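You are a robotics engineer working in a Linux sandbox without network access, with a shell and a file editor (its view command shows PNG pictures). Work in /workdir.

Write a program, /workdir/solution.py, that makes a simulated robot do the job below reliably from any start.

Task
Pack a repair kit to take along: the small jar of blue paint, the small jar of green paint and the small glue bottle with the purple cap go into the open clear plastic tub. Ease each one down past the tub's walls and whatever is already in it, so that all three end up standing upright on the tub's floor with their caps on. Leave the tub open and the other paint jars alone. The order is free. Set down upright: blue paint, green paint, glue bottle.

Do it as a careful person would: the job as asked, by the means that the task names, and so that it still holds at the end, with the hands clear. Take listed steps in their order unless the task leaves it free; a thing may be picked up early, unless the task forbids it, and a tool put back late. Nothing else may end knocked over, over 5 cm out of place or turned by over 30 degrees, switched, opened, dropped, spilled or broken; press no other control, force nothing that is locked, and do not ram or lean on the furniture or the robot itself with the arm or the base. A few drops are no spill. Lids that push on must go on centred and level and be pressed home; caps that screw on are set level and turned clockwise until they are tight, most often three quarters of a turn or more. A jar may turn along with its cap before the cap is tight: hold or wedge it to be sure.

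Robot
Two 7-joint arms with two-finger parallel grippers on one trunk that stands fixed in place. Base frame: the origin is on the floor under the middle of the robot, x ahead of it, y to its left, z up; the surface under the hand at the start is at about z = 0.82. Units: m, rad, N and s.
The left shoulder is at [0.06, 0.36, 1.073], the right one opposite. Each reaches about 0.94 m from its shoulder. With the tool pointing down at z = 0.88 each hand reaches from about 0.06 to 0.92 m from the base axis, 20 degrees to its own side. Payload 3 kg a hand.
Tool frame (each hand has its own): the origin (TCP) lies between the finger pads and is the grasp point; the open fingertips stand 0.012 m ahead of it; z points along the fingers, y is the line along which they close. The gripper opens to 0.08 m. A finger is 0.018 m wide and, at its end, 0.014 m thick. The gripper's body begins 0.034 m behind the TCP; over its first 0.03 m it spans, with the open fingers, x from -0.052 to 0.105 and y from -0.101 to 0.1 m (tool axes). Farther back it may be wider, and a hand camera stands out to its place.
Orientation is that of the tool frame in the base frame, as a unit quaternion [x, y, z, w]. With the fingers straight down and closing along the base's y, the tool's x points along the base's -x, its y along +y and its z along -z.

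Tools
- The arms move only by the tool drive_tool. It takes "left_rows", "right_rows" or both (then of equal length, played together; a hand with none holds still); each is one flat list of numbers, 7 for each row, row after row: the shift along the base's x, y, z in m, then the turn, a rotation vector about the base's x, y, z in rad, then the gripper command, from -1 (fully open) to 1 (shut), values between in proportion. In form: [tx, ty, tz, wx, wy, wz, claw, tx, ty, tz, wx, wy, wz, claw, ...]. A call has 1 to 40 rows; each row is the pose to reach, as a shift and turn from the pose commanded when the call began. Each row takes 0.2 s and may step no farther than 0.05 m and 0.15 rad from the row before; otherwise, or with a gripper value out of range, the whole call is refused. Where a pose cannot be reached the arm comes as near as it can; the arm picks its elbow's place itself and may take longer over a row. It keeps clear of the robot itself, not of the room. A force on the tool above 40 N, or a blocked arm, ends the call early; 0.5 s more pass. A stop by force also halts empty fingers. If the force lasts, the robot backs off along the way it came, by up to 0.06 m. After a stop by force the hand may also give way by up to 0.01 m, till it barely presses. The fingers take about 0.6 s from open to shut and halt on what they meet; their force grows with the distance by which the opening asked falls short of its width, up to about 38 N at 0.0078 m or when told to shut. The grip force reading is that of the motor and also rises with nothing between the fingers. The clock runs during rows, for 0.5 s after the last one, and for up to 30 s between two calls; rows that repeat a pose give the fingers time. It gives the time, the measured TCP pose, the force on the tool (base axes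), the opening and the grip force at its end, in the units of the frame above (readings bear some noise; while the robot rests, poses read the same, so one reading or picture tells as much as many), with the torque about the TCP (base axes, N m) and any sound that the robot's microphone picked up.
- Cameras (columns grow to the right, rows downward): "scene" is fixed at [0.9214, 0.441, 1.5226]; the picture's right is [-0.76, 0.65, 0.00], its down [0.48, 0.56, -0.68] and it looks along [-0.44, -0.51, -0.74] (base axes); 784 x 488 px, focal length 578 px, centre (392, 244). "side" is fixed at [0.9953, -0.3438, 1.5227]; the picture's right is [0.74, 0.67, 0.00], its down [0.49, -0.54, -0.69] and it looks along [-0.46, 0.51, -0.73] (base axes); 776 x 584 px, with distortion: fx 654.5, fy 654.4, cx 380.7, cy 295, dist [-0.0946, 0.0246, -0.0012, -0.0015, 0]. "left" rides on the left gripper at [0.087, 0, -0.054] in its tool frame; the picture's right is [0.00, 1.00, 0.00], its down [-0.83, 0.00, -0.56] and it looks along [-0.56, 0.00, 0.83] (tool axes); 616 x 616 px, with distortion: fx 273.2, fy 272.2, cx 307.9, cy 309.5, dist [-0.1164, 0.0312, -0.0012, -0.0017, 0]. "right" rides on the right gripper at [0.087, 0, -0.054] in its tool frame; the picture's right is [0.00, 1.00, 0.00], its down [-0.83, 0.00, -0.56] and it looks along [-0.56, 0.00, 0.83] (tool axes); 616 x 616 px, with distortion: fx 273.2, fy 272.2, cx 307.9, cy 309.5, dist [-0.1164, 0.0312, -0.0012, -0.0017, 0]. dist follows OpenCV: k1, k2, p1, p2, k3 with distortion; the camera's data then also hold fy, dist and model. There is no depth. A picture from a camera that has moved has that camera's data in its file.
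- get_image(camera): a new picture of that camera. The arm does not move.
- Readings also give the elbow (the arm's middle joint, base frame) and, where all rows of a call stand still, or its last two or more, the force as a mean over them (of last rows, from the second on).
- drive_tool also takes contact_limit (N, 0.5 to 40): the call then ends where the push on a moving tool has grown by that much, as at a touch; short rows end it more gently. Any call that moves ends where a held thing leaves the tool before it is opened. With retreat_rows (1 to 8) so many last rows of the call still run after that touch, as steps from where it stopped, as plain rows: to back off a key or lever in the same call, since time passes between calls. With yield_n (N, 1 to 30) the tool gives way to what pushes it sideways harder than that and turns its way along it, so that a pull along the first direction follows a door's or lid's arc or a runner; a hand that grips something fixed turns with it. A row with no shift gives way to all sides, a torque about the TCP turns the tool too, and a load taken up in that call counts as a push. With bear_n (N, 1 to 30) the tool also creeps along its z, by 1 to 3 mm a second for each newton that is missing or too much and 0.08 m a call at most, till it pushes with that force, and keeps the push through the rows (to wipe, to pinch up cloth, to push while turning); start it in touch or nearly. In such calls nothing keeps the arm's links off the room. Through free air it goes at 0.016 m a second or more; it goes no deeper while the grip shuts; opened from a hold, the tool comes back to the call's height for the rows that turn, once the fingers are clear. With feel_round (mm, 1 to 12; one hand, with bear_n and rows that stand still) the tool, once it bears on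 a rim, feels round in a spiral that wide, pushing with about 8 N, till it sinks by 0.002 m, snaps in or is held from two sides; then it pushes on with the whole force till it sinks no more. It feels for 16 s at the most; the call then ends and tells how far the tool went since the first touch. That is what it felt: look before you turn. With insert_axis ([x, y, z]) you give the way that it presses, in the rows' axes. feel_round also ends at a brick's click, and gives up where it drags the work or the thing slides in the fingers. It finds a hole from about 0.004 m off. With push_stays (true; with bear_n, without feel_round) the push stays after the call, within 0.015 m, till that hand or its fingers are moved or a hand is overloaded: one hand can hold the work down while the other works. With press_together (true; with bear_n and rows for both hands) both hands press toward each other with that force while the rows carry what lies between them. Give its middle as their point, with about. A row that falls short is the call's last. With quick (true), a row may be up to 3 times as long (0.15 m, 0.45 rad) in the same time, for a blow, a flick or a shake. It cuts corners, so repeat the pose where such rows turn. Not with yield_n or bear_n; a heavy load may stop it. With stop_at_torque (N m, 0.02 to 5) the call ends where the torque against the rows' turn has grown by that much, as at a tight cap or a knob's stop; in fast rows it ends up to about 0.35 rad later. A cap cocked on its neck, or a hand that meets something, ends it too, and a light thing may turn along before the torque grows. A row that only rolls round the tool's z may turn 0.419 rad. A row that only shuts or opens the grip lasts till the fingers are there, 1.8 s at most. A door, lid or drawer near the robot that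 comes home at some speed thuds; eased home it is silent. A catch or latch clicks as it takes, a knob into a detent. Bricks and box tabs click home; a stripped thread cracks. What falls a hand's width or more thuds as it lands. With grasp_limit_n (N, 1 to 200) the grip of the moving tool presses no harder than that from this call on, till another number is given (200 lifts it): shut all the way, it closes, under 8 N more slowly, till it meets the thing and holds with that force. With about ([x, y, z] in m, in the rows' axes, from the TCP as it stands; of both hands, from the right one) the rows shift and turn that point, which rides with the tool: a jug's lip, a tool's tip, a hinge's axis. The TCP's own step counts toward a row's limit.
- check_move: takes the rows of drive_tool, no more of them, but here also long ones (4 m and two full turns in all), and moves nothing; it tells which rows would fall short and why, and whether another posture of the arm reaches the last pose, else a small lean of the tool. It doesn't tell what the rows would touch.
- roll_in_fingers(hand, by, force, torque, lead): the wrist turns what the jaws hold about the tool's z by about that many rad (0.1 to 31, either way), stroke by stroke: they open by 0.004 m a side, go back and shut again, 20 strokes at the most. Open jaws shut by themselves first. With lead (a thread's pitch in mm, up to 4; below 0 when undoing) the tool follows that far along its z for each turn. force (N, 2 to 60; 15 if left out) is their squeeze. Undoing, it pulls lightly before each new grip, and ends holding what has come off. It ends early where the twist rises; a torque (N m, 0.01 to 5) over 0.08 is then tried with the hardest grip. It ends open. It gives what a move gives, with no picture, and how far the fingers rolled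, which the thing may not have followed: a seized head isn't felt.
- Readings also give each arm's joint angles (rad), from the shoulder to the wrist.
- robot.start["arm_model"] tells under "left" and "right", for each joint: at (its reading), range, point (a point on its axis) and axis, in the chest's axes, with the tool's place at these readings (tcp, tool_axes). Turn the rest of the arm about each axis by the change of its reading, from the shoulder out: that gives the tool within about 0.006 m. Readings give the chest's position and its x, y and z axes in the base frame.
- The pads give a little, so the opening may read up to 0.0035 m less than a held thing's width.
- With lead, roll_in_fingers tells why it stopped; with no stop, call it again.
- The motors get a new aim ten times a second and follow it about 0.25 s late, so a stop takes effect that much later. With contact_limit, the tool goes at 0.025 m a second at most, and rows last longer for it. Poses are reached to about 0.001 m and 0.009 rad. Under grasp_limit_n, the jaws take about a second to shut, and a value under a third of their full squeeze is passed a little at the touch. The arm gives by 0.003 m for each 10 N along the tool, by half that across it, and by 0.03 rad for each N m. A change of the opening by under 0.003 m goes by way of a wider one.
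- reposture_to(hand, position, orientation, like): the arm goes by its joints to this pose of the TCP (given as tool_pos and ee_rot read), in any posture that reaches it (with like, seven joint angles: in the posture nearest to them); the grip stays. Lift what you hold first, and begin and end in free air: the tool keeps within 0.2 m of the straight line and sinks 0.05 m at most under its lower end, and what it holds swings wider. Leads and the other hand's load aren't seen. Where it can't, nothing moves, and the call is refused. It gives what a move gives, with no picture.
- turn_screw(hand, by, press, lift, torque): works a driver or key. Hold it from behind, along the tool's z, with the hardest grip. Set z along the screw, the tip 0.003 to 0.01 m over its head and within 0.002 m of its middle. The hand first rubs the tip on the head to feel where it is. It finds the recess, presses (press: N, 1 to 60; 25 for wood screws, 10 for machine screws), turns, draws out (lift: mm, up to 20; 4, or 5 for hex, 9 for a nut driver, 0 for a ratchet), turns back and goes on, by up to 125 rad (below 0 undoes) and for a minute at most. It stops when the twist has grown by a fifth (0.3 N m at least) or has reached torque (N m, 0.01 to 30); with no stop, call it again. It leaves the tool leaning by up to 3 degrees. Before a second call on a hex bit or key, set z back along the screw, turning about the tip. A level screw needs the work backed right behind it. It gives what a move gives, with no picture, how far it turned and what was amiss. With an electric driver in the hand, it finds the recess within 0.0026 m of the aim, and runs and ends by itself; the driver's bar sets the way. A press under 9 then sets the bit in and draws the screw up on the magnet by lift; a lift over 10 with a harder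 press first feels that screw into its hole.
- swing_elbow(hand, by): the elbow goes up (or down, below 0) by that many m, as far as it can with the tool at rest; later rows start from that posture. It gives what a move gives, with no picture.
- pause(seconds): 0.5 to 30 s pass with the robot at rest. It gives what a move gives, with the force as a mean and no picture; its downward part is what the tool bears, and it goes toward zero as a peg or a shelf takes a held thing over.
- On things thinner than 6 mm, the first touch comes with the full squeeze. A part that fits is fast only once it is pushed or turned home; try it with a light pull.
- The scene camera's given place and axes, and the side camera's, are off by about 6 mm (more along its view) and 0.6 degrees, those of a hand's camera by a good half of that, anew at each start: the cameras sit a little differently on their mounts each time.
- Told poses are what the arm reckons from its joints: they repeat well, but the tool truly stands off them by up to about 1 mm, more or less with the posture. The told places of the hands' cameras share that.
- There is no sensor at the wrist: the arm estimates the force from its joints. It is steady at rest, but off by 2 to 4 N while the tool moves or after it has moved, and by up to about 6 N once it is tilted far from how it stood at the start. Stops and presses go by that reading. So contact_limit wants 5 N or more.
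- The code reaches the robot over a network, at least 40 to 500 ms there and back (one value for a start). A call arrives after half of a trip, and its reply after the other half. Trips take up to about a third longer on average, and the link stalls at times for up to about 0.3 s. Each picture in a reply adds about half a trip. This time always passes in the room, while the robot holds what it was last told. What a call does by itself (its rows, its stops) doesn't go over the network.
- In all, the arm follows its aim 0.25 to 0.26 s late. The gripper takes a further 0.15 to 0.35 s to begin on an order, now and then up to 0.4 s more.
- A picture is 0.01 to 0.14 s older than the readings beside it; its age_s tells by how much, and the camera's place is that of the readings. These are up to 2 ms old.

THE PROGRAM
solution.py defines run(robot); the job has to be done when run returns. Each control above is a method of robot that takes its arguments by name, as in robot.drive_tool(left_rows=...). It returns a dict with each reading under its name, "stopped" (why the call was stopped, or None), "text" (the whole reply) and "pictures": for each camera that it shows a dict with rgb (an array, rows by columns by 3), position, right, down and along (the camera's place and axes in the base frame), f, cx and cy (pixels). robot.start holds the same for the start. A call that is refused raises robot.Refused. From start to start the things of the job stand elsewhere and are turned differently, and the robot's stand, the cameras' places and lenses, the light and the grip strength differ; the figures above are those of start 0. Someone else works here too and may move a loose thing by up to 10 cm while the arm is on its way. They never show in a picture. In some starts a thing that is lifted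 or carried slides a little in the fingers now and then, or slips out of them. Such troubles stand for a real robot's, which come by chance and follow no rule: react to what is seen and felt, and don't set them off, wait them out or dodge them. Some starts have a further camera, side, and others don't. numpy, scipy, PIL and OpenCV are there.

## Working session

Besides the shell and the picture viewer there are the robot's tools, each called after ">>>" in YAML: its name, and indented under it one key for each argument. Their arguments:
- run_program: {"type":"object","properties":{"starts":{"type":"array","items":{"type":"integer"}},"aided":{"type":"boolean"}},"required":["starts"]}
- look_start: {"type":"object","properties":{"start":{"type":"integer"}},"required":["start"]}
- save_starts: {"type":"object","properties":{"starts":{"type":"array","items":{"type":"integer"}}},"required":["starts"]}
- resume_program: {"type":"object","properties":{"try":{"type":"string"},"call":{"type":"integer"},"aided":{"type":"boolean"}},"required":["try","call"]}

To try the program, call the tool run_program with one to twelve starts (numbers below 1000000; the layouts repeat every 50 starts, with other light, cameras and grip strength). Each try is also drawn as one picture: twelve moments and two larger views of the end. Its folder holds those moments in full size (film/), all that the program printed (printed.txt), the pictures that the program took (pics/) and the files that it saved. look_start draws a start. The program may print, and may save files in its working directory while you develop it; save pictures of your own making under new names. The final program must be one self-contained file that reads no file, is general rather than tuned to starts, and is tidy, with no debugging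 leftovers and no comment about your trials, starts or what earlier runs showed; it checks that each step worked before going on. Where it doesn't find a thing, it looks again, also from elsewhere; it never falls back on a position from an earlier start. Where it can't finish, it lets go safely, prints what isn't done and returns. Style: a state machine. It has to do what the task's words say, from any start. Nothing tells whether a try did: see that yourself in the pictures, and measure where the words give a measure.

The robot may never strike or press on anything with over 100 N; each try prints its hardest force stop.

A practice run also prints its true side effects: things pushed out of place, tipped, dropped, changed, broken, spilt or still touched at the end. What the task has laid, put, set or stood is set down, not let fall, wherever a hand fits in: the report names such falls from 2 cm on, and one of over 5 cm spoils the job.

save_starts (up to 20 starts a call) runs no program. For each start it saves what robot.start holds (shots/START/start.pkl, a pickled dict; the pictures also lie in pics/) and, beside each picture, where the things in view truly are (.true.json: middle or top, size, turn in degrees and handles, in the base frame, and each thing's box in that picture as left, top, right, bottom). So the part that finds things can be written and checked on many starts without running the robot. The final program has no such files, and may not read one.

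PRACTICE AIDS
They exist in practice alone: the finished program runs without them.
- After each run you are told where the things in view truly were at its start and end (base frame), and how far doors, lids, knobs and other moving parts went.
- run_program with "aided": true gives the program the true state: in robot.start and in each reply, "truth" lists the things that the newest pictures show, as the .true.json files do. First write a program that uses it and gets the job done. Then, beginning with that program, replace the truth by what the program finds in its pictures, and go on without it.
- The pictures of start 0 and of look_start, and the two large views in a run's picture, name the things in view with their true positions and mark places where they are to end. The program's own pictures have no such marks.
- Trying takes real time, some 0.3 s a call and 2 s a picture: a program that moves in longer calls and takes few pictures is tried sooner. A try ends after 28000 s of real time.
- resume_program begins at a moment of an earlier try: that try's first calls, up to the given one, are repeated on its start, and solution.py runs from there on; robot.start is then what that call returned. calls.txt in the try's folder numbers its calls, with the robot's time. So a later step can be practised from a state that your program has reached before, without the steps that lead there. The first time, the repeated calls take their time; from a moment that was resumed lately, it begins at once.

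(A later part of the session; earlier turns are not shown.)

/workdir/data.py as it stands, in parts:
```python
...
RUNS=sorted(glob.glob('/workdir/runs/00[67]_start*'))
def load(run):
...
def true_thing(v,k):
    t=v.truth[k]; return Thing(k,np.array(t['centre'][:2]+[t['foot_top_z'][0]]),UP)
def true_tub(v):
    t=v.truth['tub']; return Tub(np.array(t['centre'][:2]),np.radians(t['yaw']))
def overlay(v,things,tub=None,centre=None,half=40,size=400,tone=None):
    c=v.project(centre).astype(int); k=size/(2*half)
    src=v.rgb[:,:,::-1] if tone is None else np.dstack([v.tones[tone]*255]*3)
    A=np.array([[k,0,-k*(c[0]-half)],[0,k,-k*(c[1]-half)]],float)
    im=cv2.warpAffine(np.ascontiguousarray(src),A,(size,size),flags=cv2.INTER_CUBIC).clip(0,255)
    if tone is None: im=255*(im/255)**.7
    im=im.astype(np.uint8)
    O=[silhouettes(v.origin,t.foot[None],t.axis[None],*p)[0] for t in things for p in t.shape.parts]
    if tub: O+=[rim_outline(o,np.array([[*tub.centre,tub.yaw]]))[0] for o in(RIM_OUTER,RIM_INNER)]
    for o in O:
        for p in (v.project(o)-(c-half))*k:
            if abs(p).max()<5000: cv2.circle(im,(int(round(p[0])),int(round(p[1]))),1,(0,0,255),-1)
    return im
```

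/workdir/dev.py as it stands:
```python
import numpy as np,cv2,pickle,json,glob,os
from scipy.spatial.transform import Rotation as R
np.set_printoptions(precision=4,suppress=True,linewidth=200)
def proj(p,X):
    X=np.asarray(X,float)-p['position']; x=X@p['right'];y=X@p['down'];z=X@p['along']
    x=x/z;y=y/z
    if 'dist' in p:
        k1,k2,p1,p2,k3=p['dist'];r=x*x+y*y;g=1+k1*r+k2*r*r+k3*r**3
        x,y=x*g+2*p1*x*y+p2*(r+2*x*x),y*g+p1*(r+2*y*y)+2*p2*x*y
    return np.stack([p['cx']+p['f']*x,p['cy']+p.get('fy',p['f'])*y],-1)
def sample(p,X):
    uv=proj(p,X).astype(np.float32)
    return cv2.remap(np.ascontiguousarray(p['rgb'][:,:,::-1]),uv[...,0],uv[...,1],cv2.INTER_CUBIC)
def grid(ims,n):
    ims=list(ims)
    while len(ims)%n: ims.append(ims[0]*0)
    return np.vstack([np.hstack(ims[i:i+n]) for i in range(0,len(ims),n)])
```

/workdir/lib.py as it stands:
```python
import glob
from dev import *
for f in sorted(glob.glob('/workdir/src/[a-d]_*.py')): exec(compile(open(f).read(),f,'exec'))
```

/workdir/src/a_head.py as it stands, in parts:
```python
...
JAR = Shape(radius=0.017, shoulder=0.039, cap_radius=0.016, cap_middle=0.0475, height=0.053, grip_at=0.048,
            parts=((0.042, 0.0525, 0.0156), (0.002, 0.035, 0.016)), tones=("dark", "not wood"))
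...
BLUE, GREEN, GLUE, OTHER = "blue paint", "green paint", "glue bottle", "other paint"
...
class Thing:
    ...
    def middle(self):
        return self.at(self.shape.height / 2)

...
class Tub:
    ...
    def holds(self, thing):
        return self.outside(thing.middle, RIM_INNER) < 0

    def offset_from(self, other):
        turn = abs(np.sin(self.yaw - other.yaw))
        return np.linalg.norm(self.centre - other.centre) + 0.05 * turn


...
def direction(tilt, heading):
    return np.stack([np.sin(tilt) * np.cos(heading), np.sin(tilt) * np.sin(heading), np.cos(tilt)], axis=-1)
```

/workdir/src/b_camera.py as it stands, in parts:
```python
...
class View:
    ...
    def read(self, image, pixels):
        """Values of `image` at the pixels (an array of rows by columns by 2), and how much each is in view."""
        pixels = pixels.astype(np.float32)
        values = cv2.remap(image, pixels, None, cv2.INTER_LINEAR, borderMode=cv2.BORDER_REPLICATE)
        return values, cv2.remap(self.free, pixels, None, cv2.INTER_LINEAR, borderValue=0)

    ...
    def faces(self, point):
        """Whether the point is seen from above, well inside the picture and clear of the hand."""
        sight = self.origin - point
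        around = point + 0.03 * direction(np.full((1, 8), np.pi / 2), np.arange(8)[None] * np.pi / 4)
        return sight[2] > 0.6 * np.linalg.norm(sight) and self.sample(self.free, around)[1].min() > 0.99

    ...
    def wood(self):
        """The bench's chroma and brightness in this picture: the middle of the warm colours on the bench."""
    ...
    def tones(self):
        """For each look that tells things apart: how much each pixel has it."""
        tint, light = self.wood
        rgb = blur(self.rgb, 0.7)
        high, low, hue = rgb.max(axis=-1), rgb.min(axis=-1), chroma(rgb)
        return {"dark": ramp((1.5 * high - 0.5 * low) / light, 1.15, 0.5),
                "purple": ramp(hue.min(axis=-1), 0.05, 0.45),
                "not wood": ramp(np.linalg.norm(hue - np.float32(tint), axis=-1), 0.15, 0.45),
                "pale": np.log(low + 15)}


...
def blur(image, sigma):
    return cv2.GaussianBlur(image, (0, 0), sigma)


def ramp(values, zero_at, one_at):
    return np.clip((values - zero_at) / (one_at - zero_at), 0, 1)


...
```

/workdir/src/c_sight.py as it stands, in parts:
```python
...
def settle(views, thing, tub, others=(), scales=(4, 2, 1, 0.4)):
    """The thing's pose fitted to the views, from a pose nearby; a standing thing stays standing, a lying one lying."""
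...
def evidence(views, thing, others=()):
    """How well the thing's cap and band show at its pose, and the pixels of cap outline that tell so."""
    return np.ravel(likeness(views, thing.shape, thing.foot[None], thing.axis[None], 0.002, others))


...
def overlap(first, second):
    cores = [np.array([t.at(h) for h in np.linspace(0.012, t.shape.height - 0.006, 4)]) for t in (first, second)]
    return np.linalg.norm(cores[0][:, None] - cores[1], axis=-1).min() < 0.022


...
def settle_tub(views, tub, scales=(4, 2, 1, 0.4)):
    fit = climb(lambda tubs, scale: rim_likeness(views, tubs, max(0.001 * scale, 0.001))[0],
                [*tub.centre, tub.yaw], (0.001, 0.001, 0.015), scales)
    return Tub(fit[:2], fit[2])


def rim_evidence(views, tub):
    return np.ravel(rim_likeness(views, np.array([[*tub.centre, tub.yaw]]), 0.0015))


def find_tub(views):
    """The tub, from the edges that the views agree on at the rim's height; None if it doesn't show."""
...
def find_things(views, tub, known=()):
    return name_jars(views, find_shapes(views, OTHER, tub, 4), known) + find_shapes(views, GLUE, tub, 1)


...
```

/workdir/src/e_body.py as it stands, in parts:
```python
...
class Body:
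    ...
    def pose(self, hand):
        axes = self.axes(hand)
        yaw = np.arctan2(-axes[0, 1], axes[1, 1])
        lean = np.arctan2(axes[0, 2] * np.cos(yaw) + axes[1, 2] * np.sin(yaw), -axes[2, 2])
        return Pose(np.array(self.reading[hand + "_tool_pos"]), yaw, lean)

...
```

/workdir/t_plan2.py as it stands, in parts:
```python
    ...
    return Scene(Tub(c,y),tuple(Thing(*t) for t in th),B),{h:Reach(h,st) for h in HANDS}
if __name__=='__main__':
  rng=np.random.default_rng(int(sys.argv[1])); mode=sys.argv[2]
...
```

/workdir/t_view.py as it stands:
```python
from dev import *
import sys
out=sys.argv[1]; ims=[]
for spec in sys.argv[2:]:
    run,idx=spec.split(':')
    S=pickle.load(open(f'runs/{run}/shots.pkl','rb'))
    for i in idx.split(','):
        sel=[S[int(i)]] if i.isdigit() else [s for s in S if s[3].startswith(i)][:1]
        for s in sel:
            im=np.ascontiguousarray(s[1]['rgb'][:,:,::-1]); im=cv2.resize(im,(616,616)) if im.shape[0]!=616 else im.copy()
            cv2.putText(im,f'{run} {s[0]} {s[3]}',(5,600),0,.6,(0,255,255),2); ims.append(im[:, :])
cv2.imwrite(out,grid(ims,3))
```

```bash
cd /workdir && grep -v 'check:' runs/010_start0/log.txt | cut -c1-200 | head -50; python3 t_view.py v/a.png 010_start10:34,35,36,37,38,61
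```

```text
16.9 CALIBRATE > INSPECT #10 cpu7.5 tub[0.668 0.101]101 oth[0.661 0.351] blu[0.701 0.25 ] gre[ 0.7  -0.13] glu[ 0.661 -0.23 ]
30.2 INSPECT > PLAN #11 cpu0.2 tub[0.668 0.1  ]102 oth[0.661 0.351] blu[0.701 0.25 ] gre[ 0.701 -0.128] glu[ 0.661 -0.23 ]
30.2 PLAN > APPROACH #11 cpu1.2 blue paint left c1.1 h0.048 open0.052 pick[352.   0.] place[312.   0.] goal[0.66  0.141 0.824] tilt0
34.9 APPROACH > GRASP #12 cpu0.5 
41.6 GRASP > CARRY #12 cpu0.0 gap 0.0306 dz -0.2 in hand None
46.4 CARRY > AIM #12 cpu0.0 
46.4 AIM > LOWER #13 cpu0.4 
50.7    stop stopped in row 11 (left hand): the force on the tool changed by as muc [0.6603, 0.1406, 0.8752] [-2.3, 0.5, 2.5] 0.0306
53.7 LOWER > RELEASE #13 cpu0.0 gap 0.0306 dz -0.3 in hand [ 1. -1. 26.]
57.3 RELEASE > INSPECT #13 cpu0.0 
59.9 INSPECT > PLAN #14 cpu0.3 tub[0.67  0.102]101 oth[0.661 0.351] gre[ 0.701 -0.128] glu[ 0.661 -0.23 ] blu[0.661 0.143]
59.9 PLAN > APPROACH #14 cpu0.5 green paint left c1.3 h0.048 open0.052 pick[311.  10.] place[321.  10.] goal[0.67  0.102 0.824] tilt0
65.1 APPROACH > GRASP #15 cpu0.3 
72.2 GRASP > CARRY #15 cpu0.0 gap 0.0308 dz -0.0 in hand None
77.4 CARRY > AIM #15 cpu0.0 
77.4 AIM > LOWER #16 cpu0.4 
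81.7    stop stopped in row 11 (left hand): the force on the tool changed by as muc [0.6692, 0.1014, 0.8755] [-0.4, -0.3, 3.3] 0.0308
84.7 LOWER > RELEASE #16 cpu0.0 gap 0.0308 dz 0.1 in hand [ 5. -0. 26.]
88.2 RELEASE > INSPECT #16 cpu0.0 
90.6 INSPECT > PLAN #17 cpu0.4 tub[0.67  0.102]101 oth[0.661 0.351] glu[ 0.661 -0.23 ] blu[0.662 0.143] gre[0.67  0.102]
90.6 PLAN > APPROACH #17 cpu0.1 glue bottle left c1.9 h0.066 open0.040 pick[311.  18.] place[321.  18.] goal[0.678 0.061 0.824] tilt0
96.4 APPROACH > BACK_OFF #18 cpu0.3 
98.9 BACK_OFF > SEARCH #18 cpu0.0 
105.9 SEARCH > SEARCH #22 cpu1.7 tub[0.67  0.102]100 oth[0.661 0.351] gre[0.67  0.103] glu[ 0.661 -0.23 ]
119.8 SEARCH > SEARCH #28 cpu2.4 tub[0.669 0.103]100 oth[0.661 0.351] gre[0.669 0.103] glu[ 0.661 -0.23 ]
131.7 SEARCH > SEARCH #34 cpu2.2 tub[0.669 0.103]100 oth[0.661 0.35 ] oth[0.668 0.105] glu[ 0.661 -0.229]
140.2 SEARCH > INSPECT #38 cpu1.5 tub[0.67  0.102]100 oth[0.661 0.35 ] oth[0.67  0.103] glu[ 0.661 -0.23 ]
148.1 INSPECT > SEARCH #39 cpu0.5 tub[0.67  0.102]101 oth[0.661 0.35 ] oth[0.67  0.103] glu[ 0.661 -0.23 ]
160.6 SEARCH > INSPECT #45 cpu2.1 tub[0.669 0.103]100 oth[0.661 0.351] oth[0.67  0.103] glu[ 0.661 -0.229]
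168.6 INSPECT > SEARCH #46 cpu0.5 tub[0.67  0.102]101 oth[0.661 0.351] oth[0.67  0.103] glu[ 0.661 -0.229]
178.5 SEARCH > INSPECT #52 cpu2.7 tub[0.669 0.103]100 oth[0.661 0.351] oth[0.668 0.105] glu[ 0.661 -0.229]
187.0 INSPECT > SEARCH #53 cpu0.4 tub[0.67  0.102]101 oth[0.661 0.351] oth[0.668 0.105] glu[ 0.661 -0.229]
193.6 SEARCH > INSPECT #57 cpu1.6 tub[0.67  0.102]100 oth[0.661 0.35 ] oth[0.67  0.102] glu[ 0.661 -0.23 ]
201.4 INSPECT > SEARCH #58 cpu0.5 tub[0.67  0.102]101 oth[0.661 0.35 ] oth[0.67  0.102] glu[ 0.661 -0.23 ]
214.0 SEARCH > INSPECT #64 cpu2.3 tub[0.669 0.103]100 oth[0.661 0.351] oth[0.67  0.103] glu[ 0.661 -0.229]
222.2 INSPECT > SEARCH #65 cpu0.4 tub[0.669 0.102]101 oth[0.661 0.351] oth[0.67  0.103] glu[ 0.661 -0.229]
232.0 SEARCH > INSPECT #71 cpu2.3 tub[0.669 0.103]100 oth[0.661 0.351] oth[0.668 0.103] glu[ 0.661 -0.229]
239.9 INSPECT > SEARCH #72 cpu0.5 tub[0.67  0.102]101 oth[0.661 0.351] oth[0.668 0.103] glu[ 0.661 -0.229]
246.6 SEARCH > INSPECT #76 cpu1.6 tub[0.67  0.102]100 oth[0.661 0.35 ] oth[0.67  0.103] glu[ 0.661 -0.23 ]
254.4 INSPECT > PLAN #77 cpu0.4 tub[0.67  0.102]101 oth[0.661 0.35 ] oth[0.67  0.102] glu[ 0.661 -0.23 ]
254.4 PLAN > APPROACH #77 cpu1.8 glue bottle right c0.8 h0.066 open0.040 pick[371.   0.] place[381.   0.] goal[ 0.66 -0.15  0.82] tilt0
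265.9 APPROACH > GRASP #78 cpu0.3 
273.4 GRASP > CARRY #78 cpu0.0 gap 0.0196 dz 0.5 in hand None
277.2 CARRY > AIM #78 cpu0.0 
277.2 AIM > LOWER #79 cpu0.0 
279.7    stop stopped in row 18 (right hand): the force on the tool changed by as mu [0.6609, -0.1502, 0.8901] [-1.0, -1.6, -0.2] 0.0196
284.0 LOWER > RELEASE #79 cpu0.0 gap 0.0196 dz 0.6 in hand [ 2.  0. 27.]
289.9 RELEASE > PLAN #80 cpu0.3 
289.9 PLAN > APPROACH #80 cpu0.1 glue bottle right c0.1 h0.066 open0.040 pick[381.   0.] place[421.   0.] goal[0.677 0.061 0.824] tilt0
292.7 APPROACH > GRASP #81 cpu0.3 
```

View /workdir/v/a.png

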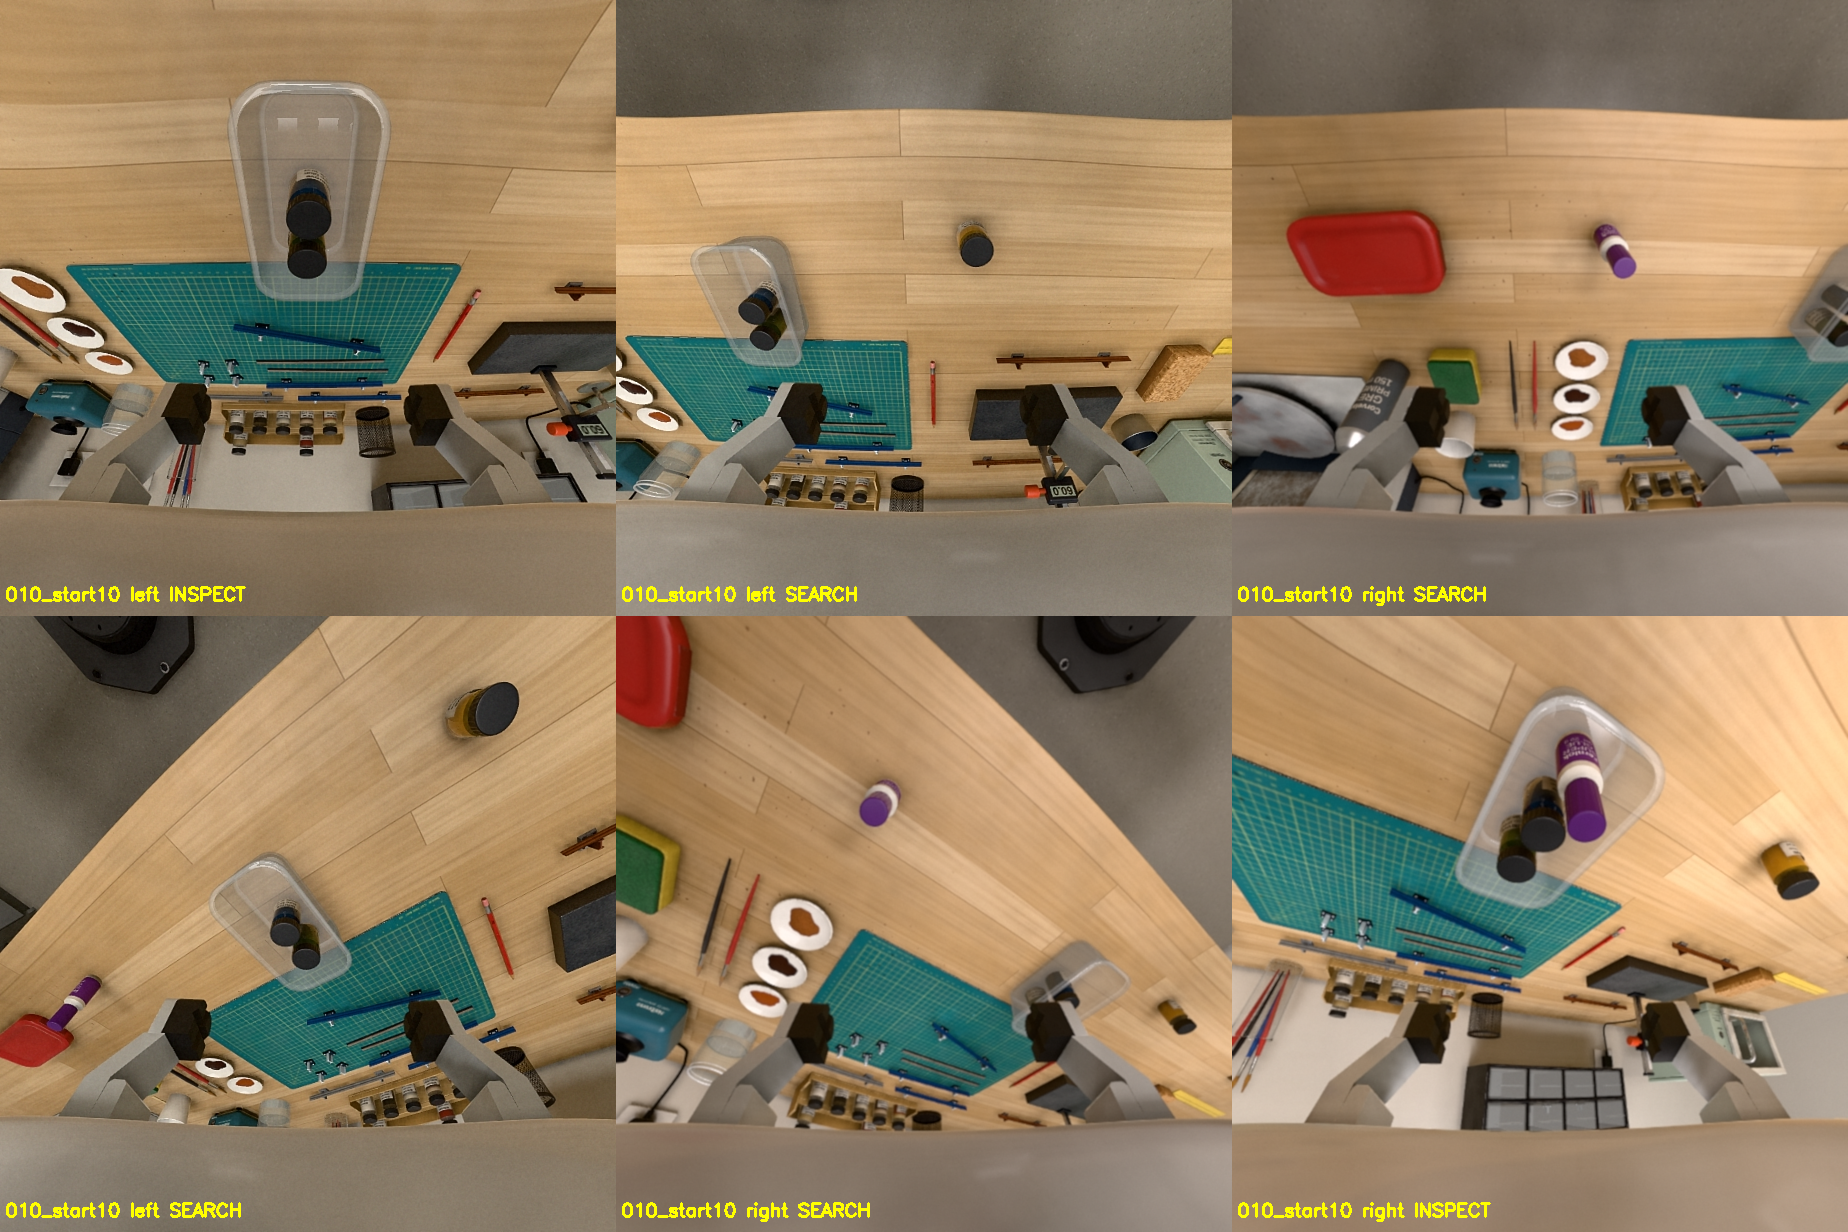

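```bash
cd /workdir && cat > t_rep.py <<'E'
from data import *
import sys
def truth_things(v):
    out=[]
    for k in (BLUE,GREEN,GLUE,OTHER):
        t=v.truth[k]
        if not t.get('tilt'): out.append(true_thing(v,k))
    return out
for spec in sys.argv[1:]:
    run,idx=spec.split(':')
    V,M=load('/workdir/runs/'+run)
    for i in idx.split(','):
        v=V[int(i)]; tub=true_tub(v); T=truth_things(v)
        f=find_tub([v])
        print(run,i,v.tag,'rim',rim_evidence([v],tub).round(2),'settled',rim_evidence([v],settle_tub([v],tub,(1,.4))).round(2),'found',None if f is None else (round(f.offset_from(tub),4),rim_evidence([v],f).round(2)))
        for t in T:
            o=[x for x in T if x is not t]; fit=settle([v],t,tub,o,(2,1,.4))
            print('   ',t.name,v.faces(t.middle),evidence([v],fit,o).round(2),((fit.foot-t.foot)*1e3).round(1))
        for t in find_things([v],tub):
            if not any(overlap(t,x) for x in T): print('   new',t.name,t.middle.round(3),round(t.tilt,2),v.faces(t.middle),evidence([v],t).round(2))
E
python3 t_rep.py 010_start10:34,61,68,75,23 010_start0:17,38,45 010_start8:11 010_start5:23,32
```

```text
010_start10 34 INSPECT rim [  1.1  657.94] settled [  1.11 656.27] found (np.float64(0.0011), array([  1.11, 656.28]))
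    blue paint True [ 0.52 -0.19 42.86] [-1.  0.  0.]
    green paint True [ 0.49  0.27 75.41] [1.4 0.  0. ]
    glue bottle False [0. 0. 0.] [0. 0. 0.]
    other paint False [0. 0. 0.] [0. 0. 0.]
010_start10 61 INSPECT rim [  0.71 628.69] settled [  1.04 637.11] found (np.float64(0.0041), array([  1.06, 639.43]))
    blue paint True [ 0.47 -0.17 28.71] [-1.6  1.   0. ]
    green paint True [ 0.38  0.16 75.22] [0.  0.4 0. ]
    glue bottle True [ 0.76  0.41 80.71] [-0.6 -0.6  0. ]
    other paint False [ 0.69  0.42 72.14] [-0.6  0.   0. ]
010_start10 68 INSPECT rim [  1.07 651.22] settled [  1.09 651.2 ] found (np.float64(0.0007), array([  1.09, 651.2 ]))
    blue paint True [ 0.56  0.01 47.8 ] [0.4 0.  0. ]
    green paint True [ 0.49  0.27 75.03] [1. 0. 0.]
    glue bottle True [ 0.48  0.28 24.63] [1. 0. 0.]
    other paint False [0. 0. 0.] [0. 0. 0.]
010_start10 75 INSPECT rim [  1.01 650.79] settled [  1.04 653.02] found (np.float64(0.0014), array([  1.04, 653.02]))
    blue paint True [ 0.59 -0.29 48.82] [ 0.6 -1.   0. ]
    green paint True [ 0.49  0.28 77.29] [ 1.6 -2.   0. ]
    glue bottle True [ 0.79  0.29 96.67] [ 0.6 -1.   0. ]
    other paint False [0. 0. 0.] [0. 0. 0.]
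010_start10 23 APPROACH rim [0. 0.] settled [0. 0.] found (np.float64(0.3318), array([  0.38, 947.36]))
    blue paint False [0. 0. 0.] [0. 0. 0.]
    glue bottle True [  0.86   0.39 150.84] [-1.  -4.4  0. ]
    other paint False [0. 0. 0.] [0. 0. 0.]
   new blue paint [ 0.708 -0.305  0.837] 1.57 True [  0.41   0.59 101.18]
010_start0 17 APPROACH rim [0. 0.] settled [0. 0.] found (np.float64(0.3743), array([  0.36, 459.13]))
    blue paint False [0. 0. 0.] [0. 0. 0.]
    green paint False [0. 0. 0.] [0. 0. 0.]
    glue bottle True [  0.87   0.55 169.35] [ 1.4 -1.   0. ]
    other paint False [0. 0. 0.] [0. 0. 0.]
   new blue paint [ 0.698 -0.274  0.846] 0.0 True [ 0.76  0.64 93.36]
010_start0 38 INSPECT rim [  1.07 692.24] settled [  1.11 688.97] found (np.float64(0.0012), array([  1.12, 689.38]))
    blue paint True [ 0.73 -0.23 91.66] [1. 0. 0.]
    green paint True [ 0.76 -0.23 85.7 ] [1. 0. 0.]
    glue bottle False [ 0.72  0.26 97.99] [ 1. -1.  0.]
    other paint False [0. 0. 0.] [0. 0. 0.]
010_start0 45 INSPECT rim [  1.08 684.09] settled [  1.13 682.64] found (np.float64(0.0008), array([  1.13, 682.66]))
    blue paint True [ 0.74 -0.35 87.25] [1. 1. 0.]
    green paint True [ 0.75 -0.22 85.64] [1.  0.4 0. ]
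    glue bottle False [0. 0. 0.] [0. 0. 0.]
    other paint False [ 0.34  0.43 13.01] [0.4 1.4 0. ]
010_start8 11 APPROACH rim [  0.46 292.3 ] settled [  0.5  291.58] found (np.float64(0.3173), array([  0.59, 474.43]))
    blue paint True [  0.83   0.03 123.91] [ 0.  -0.6  0. ]
    green paint False [0. 0. 0.] [0. 0. 0.]
    glue bottle False [0. 0. 0.] [0. 0. 0.]
    other paint True [  0.87   0.32 174.42] [0. 0. 0.]
010_start5 23 APPROACH rim [0. 0.] settled [0. 0.] found None
    blue paint False [0. 0. 0.] [0. 0. 0.]
    glue bottle True [  0.89   0.29 207.78] [0.6 0.4 0. ]
    other paint False [0. 0. 0.] [0. 0. 0.]
010_start5 32 APPROACH rim [0. 0.] settled [0. 0.] found (np.float64(0.2996), array([  0.34, 973.77]))
    blue paint False [0. 0. 0.] [0. 0. 0.]
    glue bottle True [  0.84   0.22 211.68] [0.4 0.4 0. ]
    other paint False [0. 0. 0.] [0. 0. 0.]
   new other paint [ 0.686 -0.273  0.837] 1.57 True [  0.49   0.58 115.68]
```

```bash
cd /workdir && python3 t_view.py v/a.png 010_start10:23 010_start0:17,38 010_start8:11 010_start5:23,32
```

```text
(no output)
```

View /workdir/v/a.png

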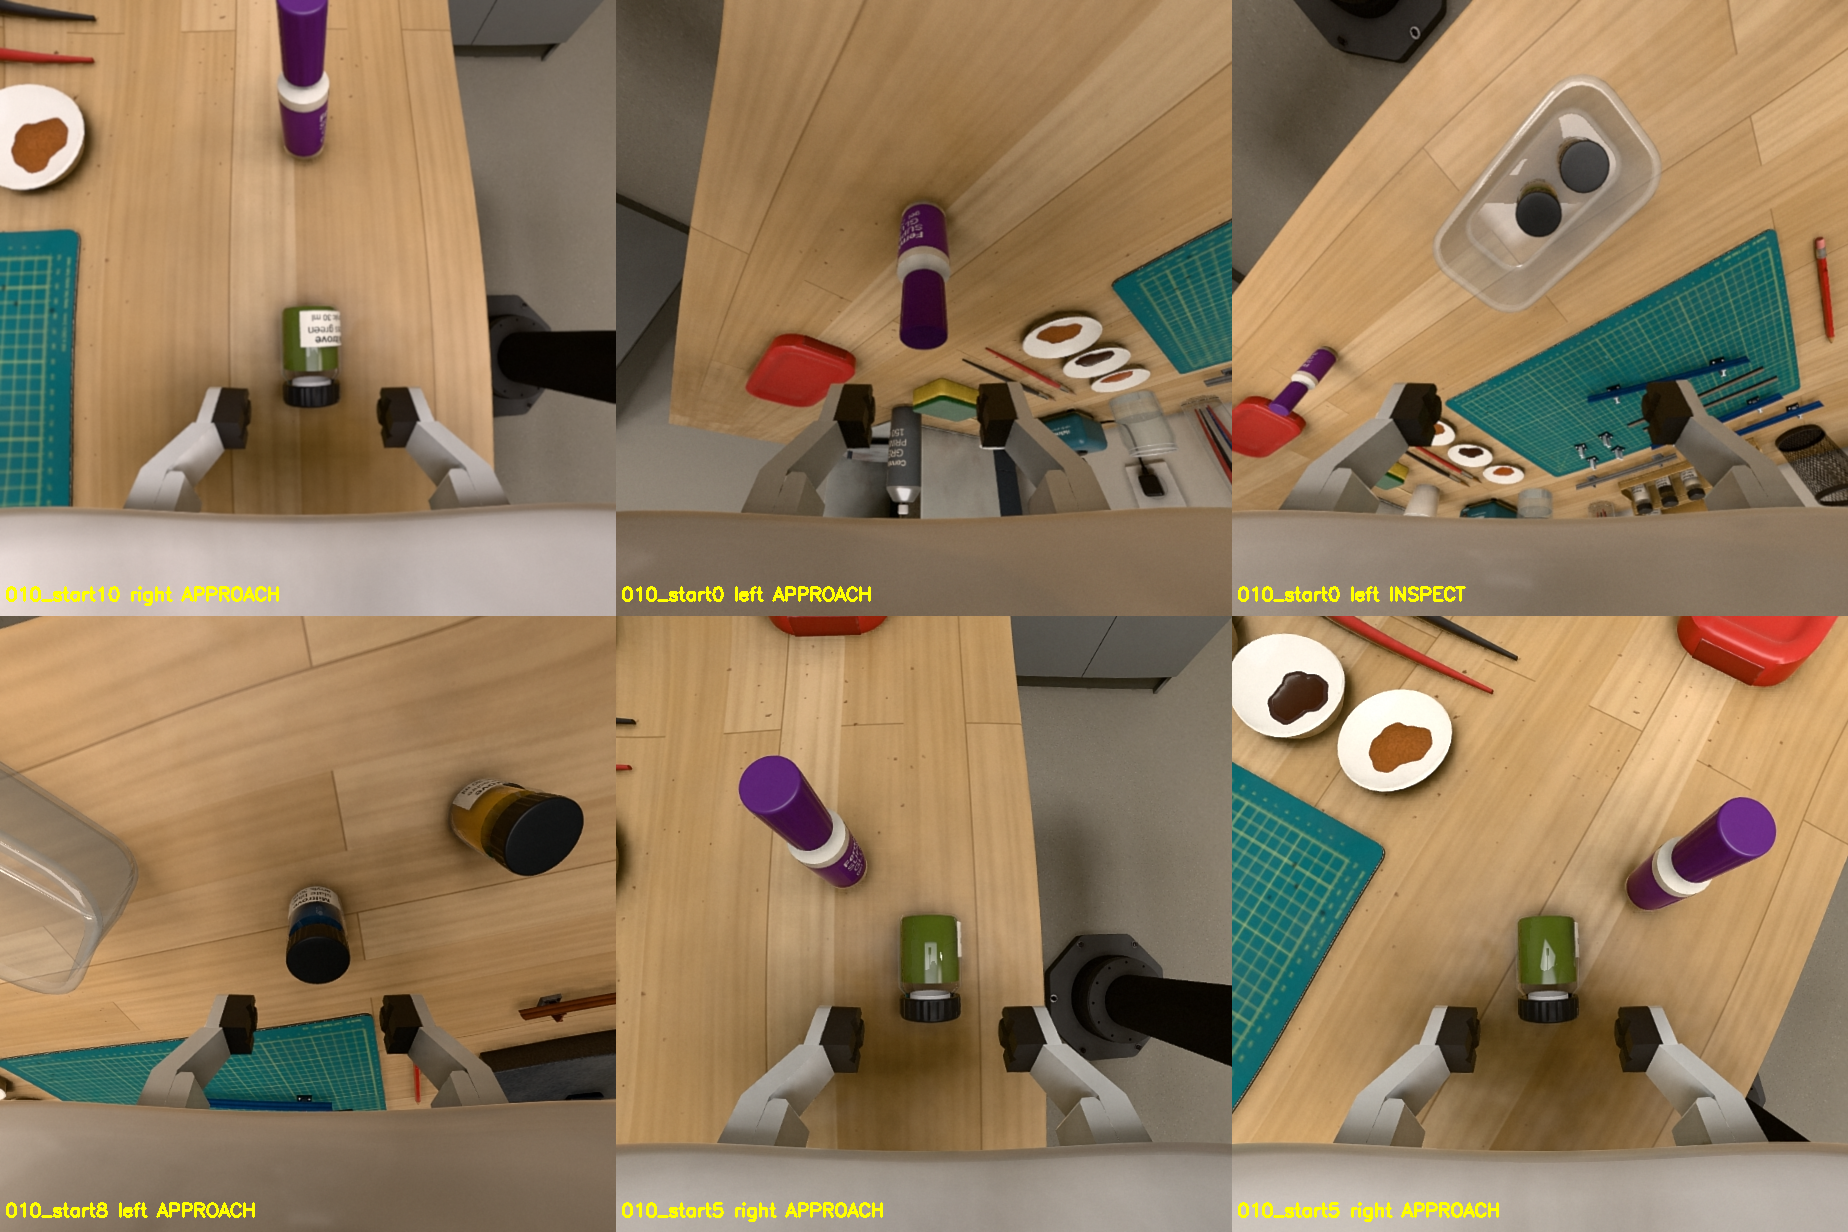

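```bash
cd /workdir && cat > t_x.py <<'E'
from data import *
ims=[]
for run,i in (('010_start5',23),('010_start5',32),('010_start10',23)):
    V,M=load('/workdir/runs/'+run); v=V[i]; t=v.truth[GREEN]; print(t); tub=true_tub(v)
    c=np.array(t['centre']); best=None
    for h in np.radians(np.arange(0,360,10)):
        a=direction(np.pi/2,h); th=settle([v],Thing(GREEN,c-a*.025,a),tub,(),(2,1,.4)); e=evidence([v],th)
        if np.linalg.norm(th.middle-c)<.01 and (best is None or .7*e[0]+.3*e[1]>best[0]): best=(.7*e[0]+.3*e[1],th,e)
    print(best[2],best[1].middle,np.degrees(best[1].heading),v.faces(best[1].middle))
    ims+=[overlay(v,[best[1]],None,c,80,400),overlay(v,[best[1]],None,c,80,400,'dark'),overlay(v,[best[1]],None,c,80,400,'not wood')]
cv2.imwrite('v/a.png',grid(ims,3))
E
python3 t_x.py
```

```text
{'name': 'moss green paint pot', 'centre': [0.66, -0.172, 0.837], 'size': [0.034, 0.034, 0.05], 'yaw': 180.0, 'tilt': 90, 'foot_top_z': [0.814, 0.859]}
[  0.2118   0.7089 163.5312] [ 0.6601 -0.1695  0.837 ] 88.62490129168603 False
{'name': 'moss green paint pot', 'centre': [0.742, -0.162, 0.837], 'size': [0.034, 0.034, 0.05], 'yaw': -149.0, 'tilt': 90, 'foot_top_z': [0.814, 0.859]}
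[  0.3509   0.1156 156.2494] [ 0.7414 -0.159   0.837 ] -58.25059224988386 False
{'name': 'moss green paint pot', 'centre': [0.71, -0.091, 0.837], 'size': [0.034, 0.034, 0.05], 'yaw': 0.0, 'tilt': 90, 'foot_top_z': [0.813, 0.86]}
[  0.2022   0.6241 155.4347] [ 0.7086 -0.0898  0.837 ] 89.16732472209318 True
```

View /workdir/v/a.png

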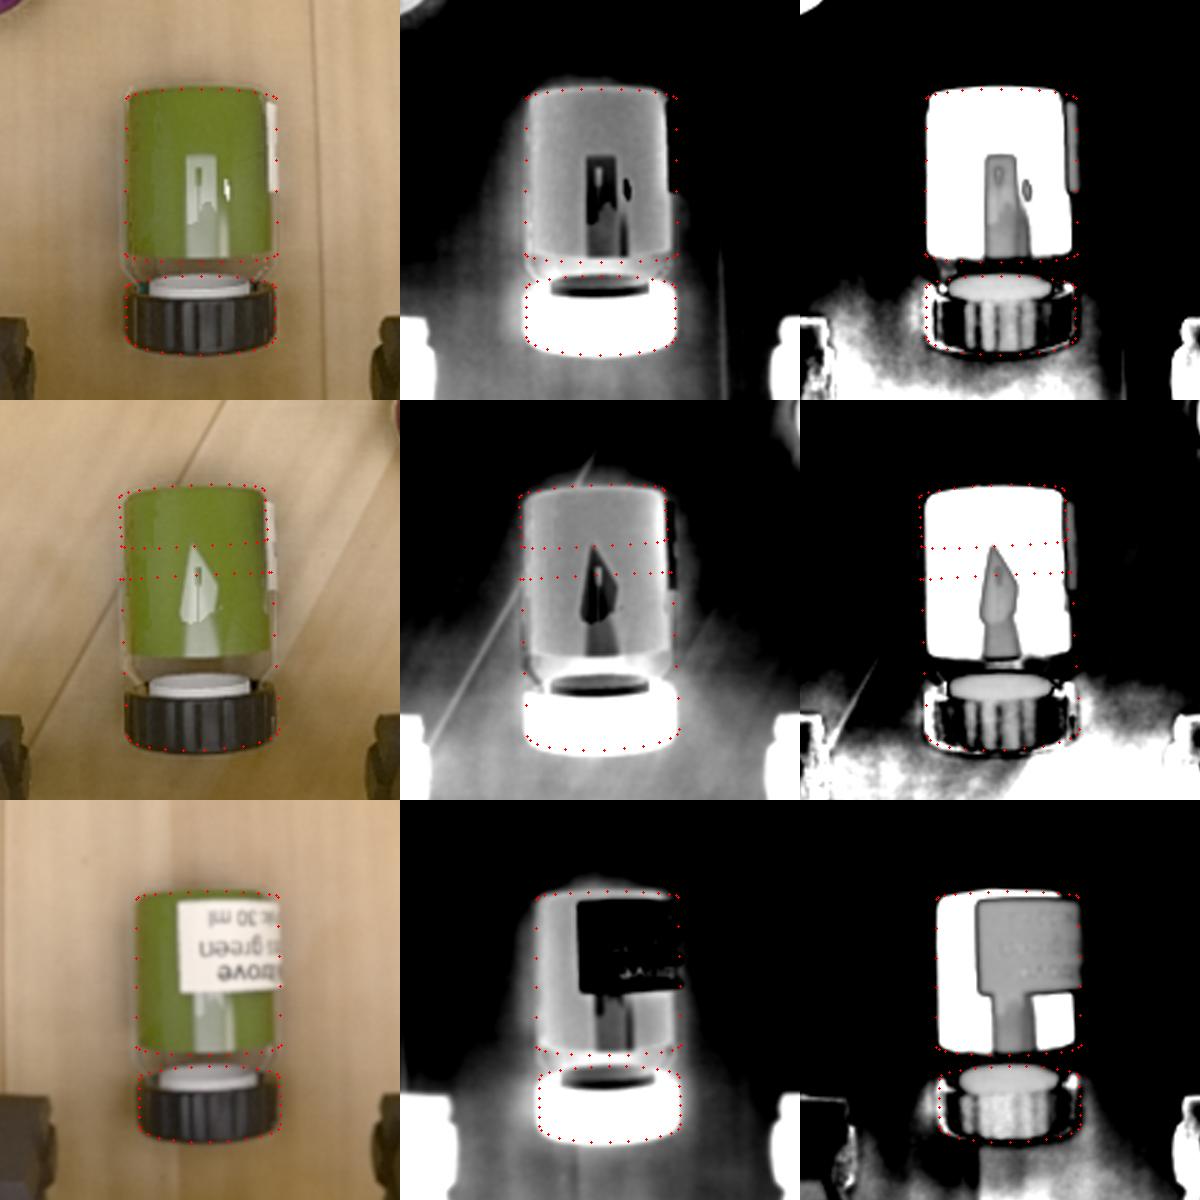

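```bash
cd /workdir
cat > t_tone.py <<'E'
from data import *
import sys, lib
from multiprocessing import Pool
def things_of(v,tub):
    out=[]
    for k in (BLUE,GREEN,GLUE,OTHER):
        t=v.truth.get(k)
        if t is None or t['centre'][2]>.875 : continue
        if np.linalg.norm(np.array(t['centre'])-v.reading[v.hand+'_tool_pos'])<.04: continue
        if not t.get('tilt'): out.append(true_thing(v,k))
        elif t['tilt']>80:
            c=np.array(t['centre']);o=[]
            for h in np.radians([t['yaw']+90,t['yaw']-90]):
                a=direction(np.pi/2,h); o.append(Thing(k,c-a*(.025 if k!=GLUE else .042),a))
            out.append(max(o,key=lambda th:evidence([v],settle([v],th,tub,(),(2,1)))[1]))
    return out
VAR={'A':(1.5,1.15,.5,False,1),'B':(1.5,1.15,.2,True,.4),'C':(2,1.4,.22,True,.4),'D':(2,1.4,.3,True,.5),'E':(2.5,1.6,.3,True,.45),'F':(2,1.4,.22,True,.3)}
def work(run):
    V,M=load(run); R=[]; rng=np.random.default_rng(0)
    ec=edge_contrast
    for n,v in enumerate(V):
        if v.tag in('around','inside','down','gripped','lifted','over','AIM') or 'tub' not in v.truth: continue
        if v.tag in ('cal','CALIBRATE','SEARCH') and n%3: continue
        tub=true_tub(v); T=things_of(v,tub); rgb=blur(v.rgb,.7); hi,lo=rgb.max(-1),rgb.min(-1)
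        fake=[]
        for t in T:
            if t.shape is JAR:
                for d in (.016,.03,.06):
                    f=replace(t,foot=t.foot+d*direction(np.pi/2,rng.uniform(0,7)))
                    if not any(overlap(f,x) for x in T if x is not t): fake.append((f,t))
        for name,(w,a,b,lg,lim) in VAR.items():
            x=(w*hi-(w-1)*lo+1)/v.wood[1]
            v.tones['dark']=(ramp(np.log(x),np.log(a),np.log(b)) if lg else ramp(x,a,b)).astype(np.float32)*(1-v.tones['purple'])/lim
            for t,src in [(t,t) for t in T if t.shape is JAR]+fake:
                if not v.faces(t.middle) and not (v.tag in('hover','APPROACH') and np.linalg.norm(t.middle-v.reading[v.hand+'_tool_pos'])<.09): continue
                o=[x for x in T if x is not src]; fit=settle([v],t,tub,o,(2,1,.4)); e=evidence([v],fit,o)
                if e[2]<60 or np.linalg.norm(fit.middle-t.middle)>.008 and t is not src: continue
                R.append((name,'fake' if t is not src else 'lying' if not t.upright else 'tub' if tub.holds(t) else 'bench',e[0],e[1],np.linalg.norm((fit.foot-t.foot)[:2]),run[-10:],n))
    return R
if __name__=='__main__':
    with Pool(4) as p: R=sum(p.map(work,RUNS+sorted(glob.glob('/workdir/runs/010*'))),[])
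    pickle.dump(R,open('tone.pkl','wb'))
    for name in VAR:
        for kind in('bench','tub','lying','fake'):
            a=np.array([r[2:5] for r in R if r[0]==name and r[1]==kind])
            print(name,kind,len(a),np.percentile(a[:,0],[0,2,10,50,90,98,100]).round(2),'err',(np.percentile(a[:,2],[50,90,100])*1e3).round(1))
E
nproc; time python3 t_tone.py
```

```text
2
A bench 139 [0.69 0.7  0.71 0.8  0.87 0.88 0.89] err [0.7 1.5 2.7]
A tub 134 [-0.02  0.14  0.47  0.73  0.77  0.81  0.82] err [1.1 1.8 8. ]
A lying 39 [0.05 0.05 0.09 0.41 0.79 0.83 0.83] err [1.3 5.2 8.9]
A fake 548 [-0.12 -0.04 -0.    0.01  0.1   0.17  0.29] err [ 3.3  6.5 14.6]
B bench 139 [0.7  0.71 0.71 0.83 0.87 0.89 0.9 ] err [0.7 1.6 3.1]
B tub 132 [-0.02  0.24  0.72  0.77  0.81  0.86  0.89] err [ 1.1  2.4 14.3]
B lying 39 [0.05 0.06 0.21 0.56 0.82 0.83 0.83] err [1.5 5.3 9.3]
B fake 543 [-0.14 -0.06 -0.    0.01  0.16  0.26  0.47] err [ 3.5  6.7 12.2]
C bench 139 [0.7  0.71 0.71 0.83 0.87 0.89 0.9 ] err [0.7 1.5 2.7]
C tub 132 [-0.03  0.16  0.71  0.77  0.82  0.86  0.9 ] err [1.1 2.4 8.9]
C lying 39 [0.04 0.07 0.22 0.59 0.82 0.83 0.83] err [1.3 4.9 7.5]
C fake 536 [-0.15 -0.06 -0.    0.02  0.14  0.26  0.36] err [ 3.6  6.7 11.5]
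D bench 139 [0.7  0.71 0.71 0.83 0.87 0.89 0.9 ] err [0.7 1.5 2.8]
D tub 134 [-0.03  0.16  0.71  0.77  0.81  0.85  0.9 ] err [1.1 2.  8.9]
D lying 39 [0.04 0.07 0.21 0.59 0.81 0.83 0.83] err [1.3 5.4 8.9]
D fake 534 [-0.14 -0.05 -0.    0.02  0.13  0.23  0.35] err [ 3.5  6.6 12.3]
E bench 139 [0.7  0.71 0.71 0.83 0.87 0.88 0.9 ] err [0.7 1.5 2.7]
E tub 134 [-0.02  0.15  0.71  0.77  0.81  0.85  0.9 ] err [1.  2.2 7.2]
E lying 39 [0.03 0.07 0.2  0.63 0.81 0.83 0.83] err [1.3 5.3 8.2]
E fake 533 [-0.16 -0.05 -0.    0.02  0.14  0.23  0.36] err [ 3.5  6.7 16.7]
F bench 139 [0.71 0.71 0.71 0.83 0.87 0.89 0.9 ] err [1.  1.4 2. ]
F tub 131 [-0.03  0.23  0.71  0.77  0.82  0.86  0.9 ] err [1.2 2.8 8.9]
F lying 39 [0.05 0.1  0.29 0.66 0.82 0.83 0.83] err [ 1.5  6.1 16.5]
F fake 532 [-0.19 -0.07 -0.    0.02  0.17  0.28  0.44] err [ 3.6  6.7 15.3]
real	1m23.632s
user	2m34.025s
sys	0m4.832s
```

```bash
cd /workdir && python3 - <<'E'
import pickle,numpy as np
R=pickle.load(open('tone.pkl','rb'))
for r in sorted([r for r in R if r[0]=='E' and r[1]!='fake'],key=lambda r:r[2])[:18]: print(r[1],np.round(r[2:5],3),r[5:])
for r in sorted([r for r in R if r[0]=='E' and r[1]=='fake'],key=lambda r:-r[2])[:6]: print(r[1],np.round(r[2:5],3),r[5:])
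E
```

```text
tub [-0.019  0.286  0.007] ('007_start9', 30)
lying [0.035 0.317 0.001] ('010_start5', 47)
lying [0.077 0.49  0.005] ('10_start10', 28)
lying [0.093 0.406 0.002] ('10_start10', 29)
lying [0.104 0.401 0.001] ('010_start5', 74)
tub [0.114 0.021 0.004] ('007_start8', 22)
tub [0.146 0.064 0.005] ('07_start13', 22)
tub [ 0.153 -0.005  0.006] ('007_start2', 22)
lying [0.219 0.443 0.007] ('010_start5', 64)
lying [0.23  0.43  0.007] ('010_start5', 46)
lying [0.238 0.429 0.008] ('010_start5', 28)
tub [ 0.279 -0.124  0.002] ('007_start7', 22)
tub [ 0.326 -0.14   0.002] ('07_start11', 30)
tub [ 0.363 -0.058  0.002] ('007_start1', 22)
lying [0.399 0.172 0.008] ('007_start5', 13)
lying [0.423 0.459 0.003] ('010_start5', 19)
tub [ 0.425 -0.107  0.001] ('006_start0', 22)
lying [0.43  0.476 0.   ] ('010_start5', 72)
fake [0.359 0.05  0.005] ('007_start5', 13)
fake [0.332 0.043 0.006] ('010_start5', 72)
fake [ 0.32  -0.051  0.01 ] ('010_start5', 23)
fake [ 0.286 -0.076  0.003] ('007_start9', 25)
fake [0.272 0.023 0.004] ('10_start10', 23)
fake [0.26  0.413 0.007] ('07_start10', 22)
```

```bash
cd /workdir && python3 - <<'E'
import re
s=open('src/b_camera.py').read()
s=s.replace('''        return {"dark": ramp((1.5 * high - 0.5 * low) / light, 1.15, 0.5),
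                "purple": ramp(hue.min(axis=-1), 0.05, 0.45),
''','''        purple = ramp(hue.min(axis=-1), 0.05, 0.45)
        return {"black": np.clip(0.47 - np.log((2.5 * high - 1.5 * low + 1) / light), 0, 1.67) / 0.75 * (1 - purple),
                "purple": purple,
''')
open('src/b_camera.py','w').write(s)
s=open('src/a_head.py').read().replace('"dark"','"black"');open('src/a_head.py','w').write(s)
E
cat > t_x.py <<'E'
from t_tone import *
ims=[]
for run,i in (('010_start5',47),('010_start10',28),('010_start10',29),('010_start5',64),('007_start8',22),('007_start13',22),('007_start9',30),('007_start2',22)):
    V,M=load('/workdir/runs/'+run); v=V[i]; tub=true_tub(v); T=things_of(v,tub)
    t=[t for t in T if (not t.upright if run[:3]=='010' else tub.holds(t))][0]
    print(run,i,v.tag,v.truth[t.name])
    ims+=[overlay(v,T,None,t.middle,70,300),overlay(v,T,None,t.middle,70,300,'black')]
cv2.imwrite('v/a.png',grid(ims,4))
E
sed -i "s/np.dstack(\[v.tones\[tone\]\*255\]\*3)/np.dstack([v.tones[tone]*(110 if tone=='black' else 255)]*3)/" data.py; python3 t_x.py
```

```text
010_start5 47 APPROACH {'name': 'moss green paint pot', 'centre': [0.66, -0.171, 0.837], 'size': [0.034, 0.034, 0.05], 'yaw': 180.0, 'tilt': 90, 'foot_top_z': [0.814, 0.859]}
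010_start10 28 INSPECT {'name': 'moss green paint pot', 'centre': [0.71, -0.091, 0.837], 'size': [0.034, 0.034, 0.05], 'yaw': 0.0, 'tilt': 90, 'foot_top_z': [0.813, 0.86]}
010_start10 29 APPROACH {'name': 'moss green paint pot', 'centre': [0.71, -0.091, 0.837], 'size': [0.034, 0.034, 0.05], 'yaw': 0.0, 'tilt': 90, 'foot_top_z': [0.813, 0.86]}
010_start5 64 INSPECT {'name': 'moss green paint pot', 'centre': [0.658, -0.172, 0.837], 'size': [0.034, 0.034, 0.05], 'yaw': 178.0, 'tilt': 90, 'foot_top_z': [0.814, 0.859]}
007_start8 22 over green paint {'name': 'slate blue paint pot', 'centre': [0.656, 0.091, 0.849], 'size': [0.034, 0.034, 0.05], 'yaw': -100.0, 'tilt': 0, 'foot_top_z': [0.824, 0.874]}
007_start13 22 over green paint {'name': 'slate blue paint pot', 'centre': [0.77, 0.095, 0.849], 'size': [0.034, 0.034, 0.05], 'yaw': -100.0, 'tilt': 0, 'foot_top_z': [0.824, 0.874]}
007_start9 30 over glue bottle {'name': 'slate blue paint pot', 'centre': [0.785, 0.125, 0.849], 'size': [0.034, 0.034, 0.05], 'yaw': -140.0, 'tilt': 0, 'foot_top_z': [0.824, 0.874]}
007_start2 22 over green paint {'name': 'slate blue paint pot', 'centre': [0.701, 0.109, 0.849], 'size': [0.034, 0.034, 0.05], 'yaw': -80.0, 'tilt': 0, 'foot_top_z': [0.824, 0.874]}
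```

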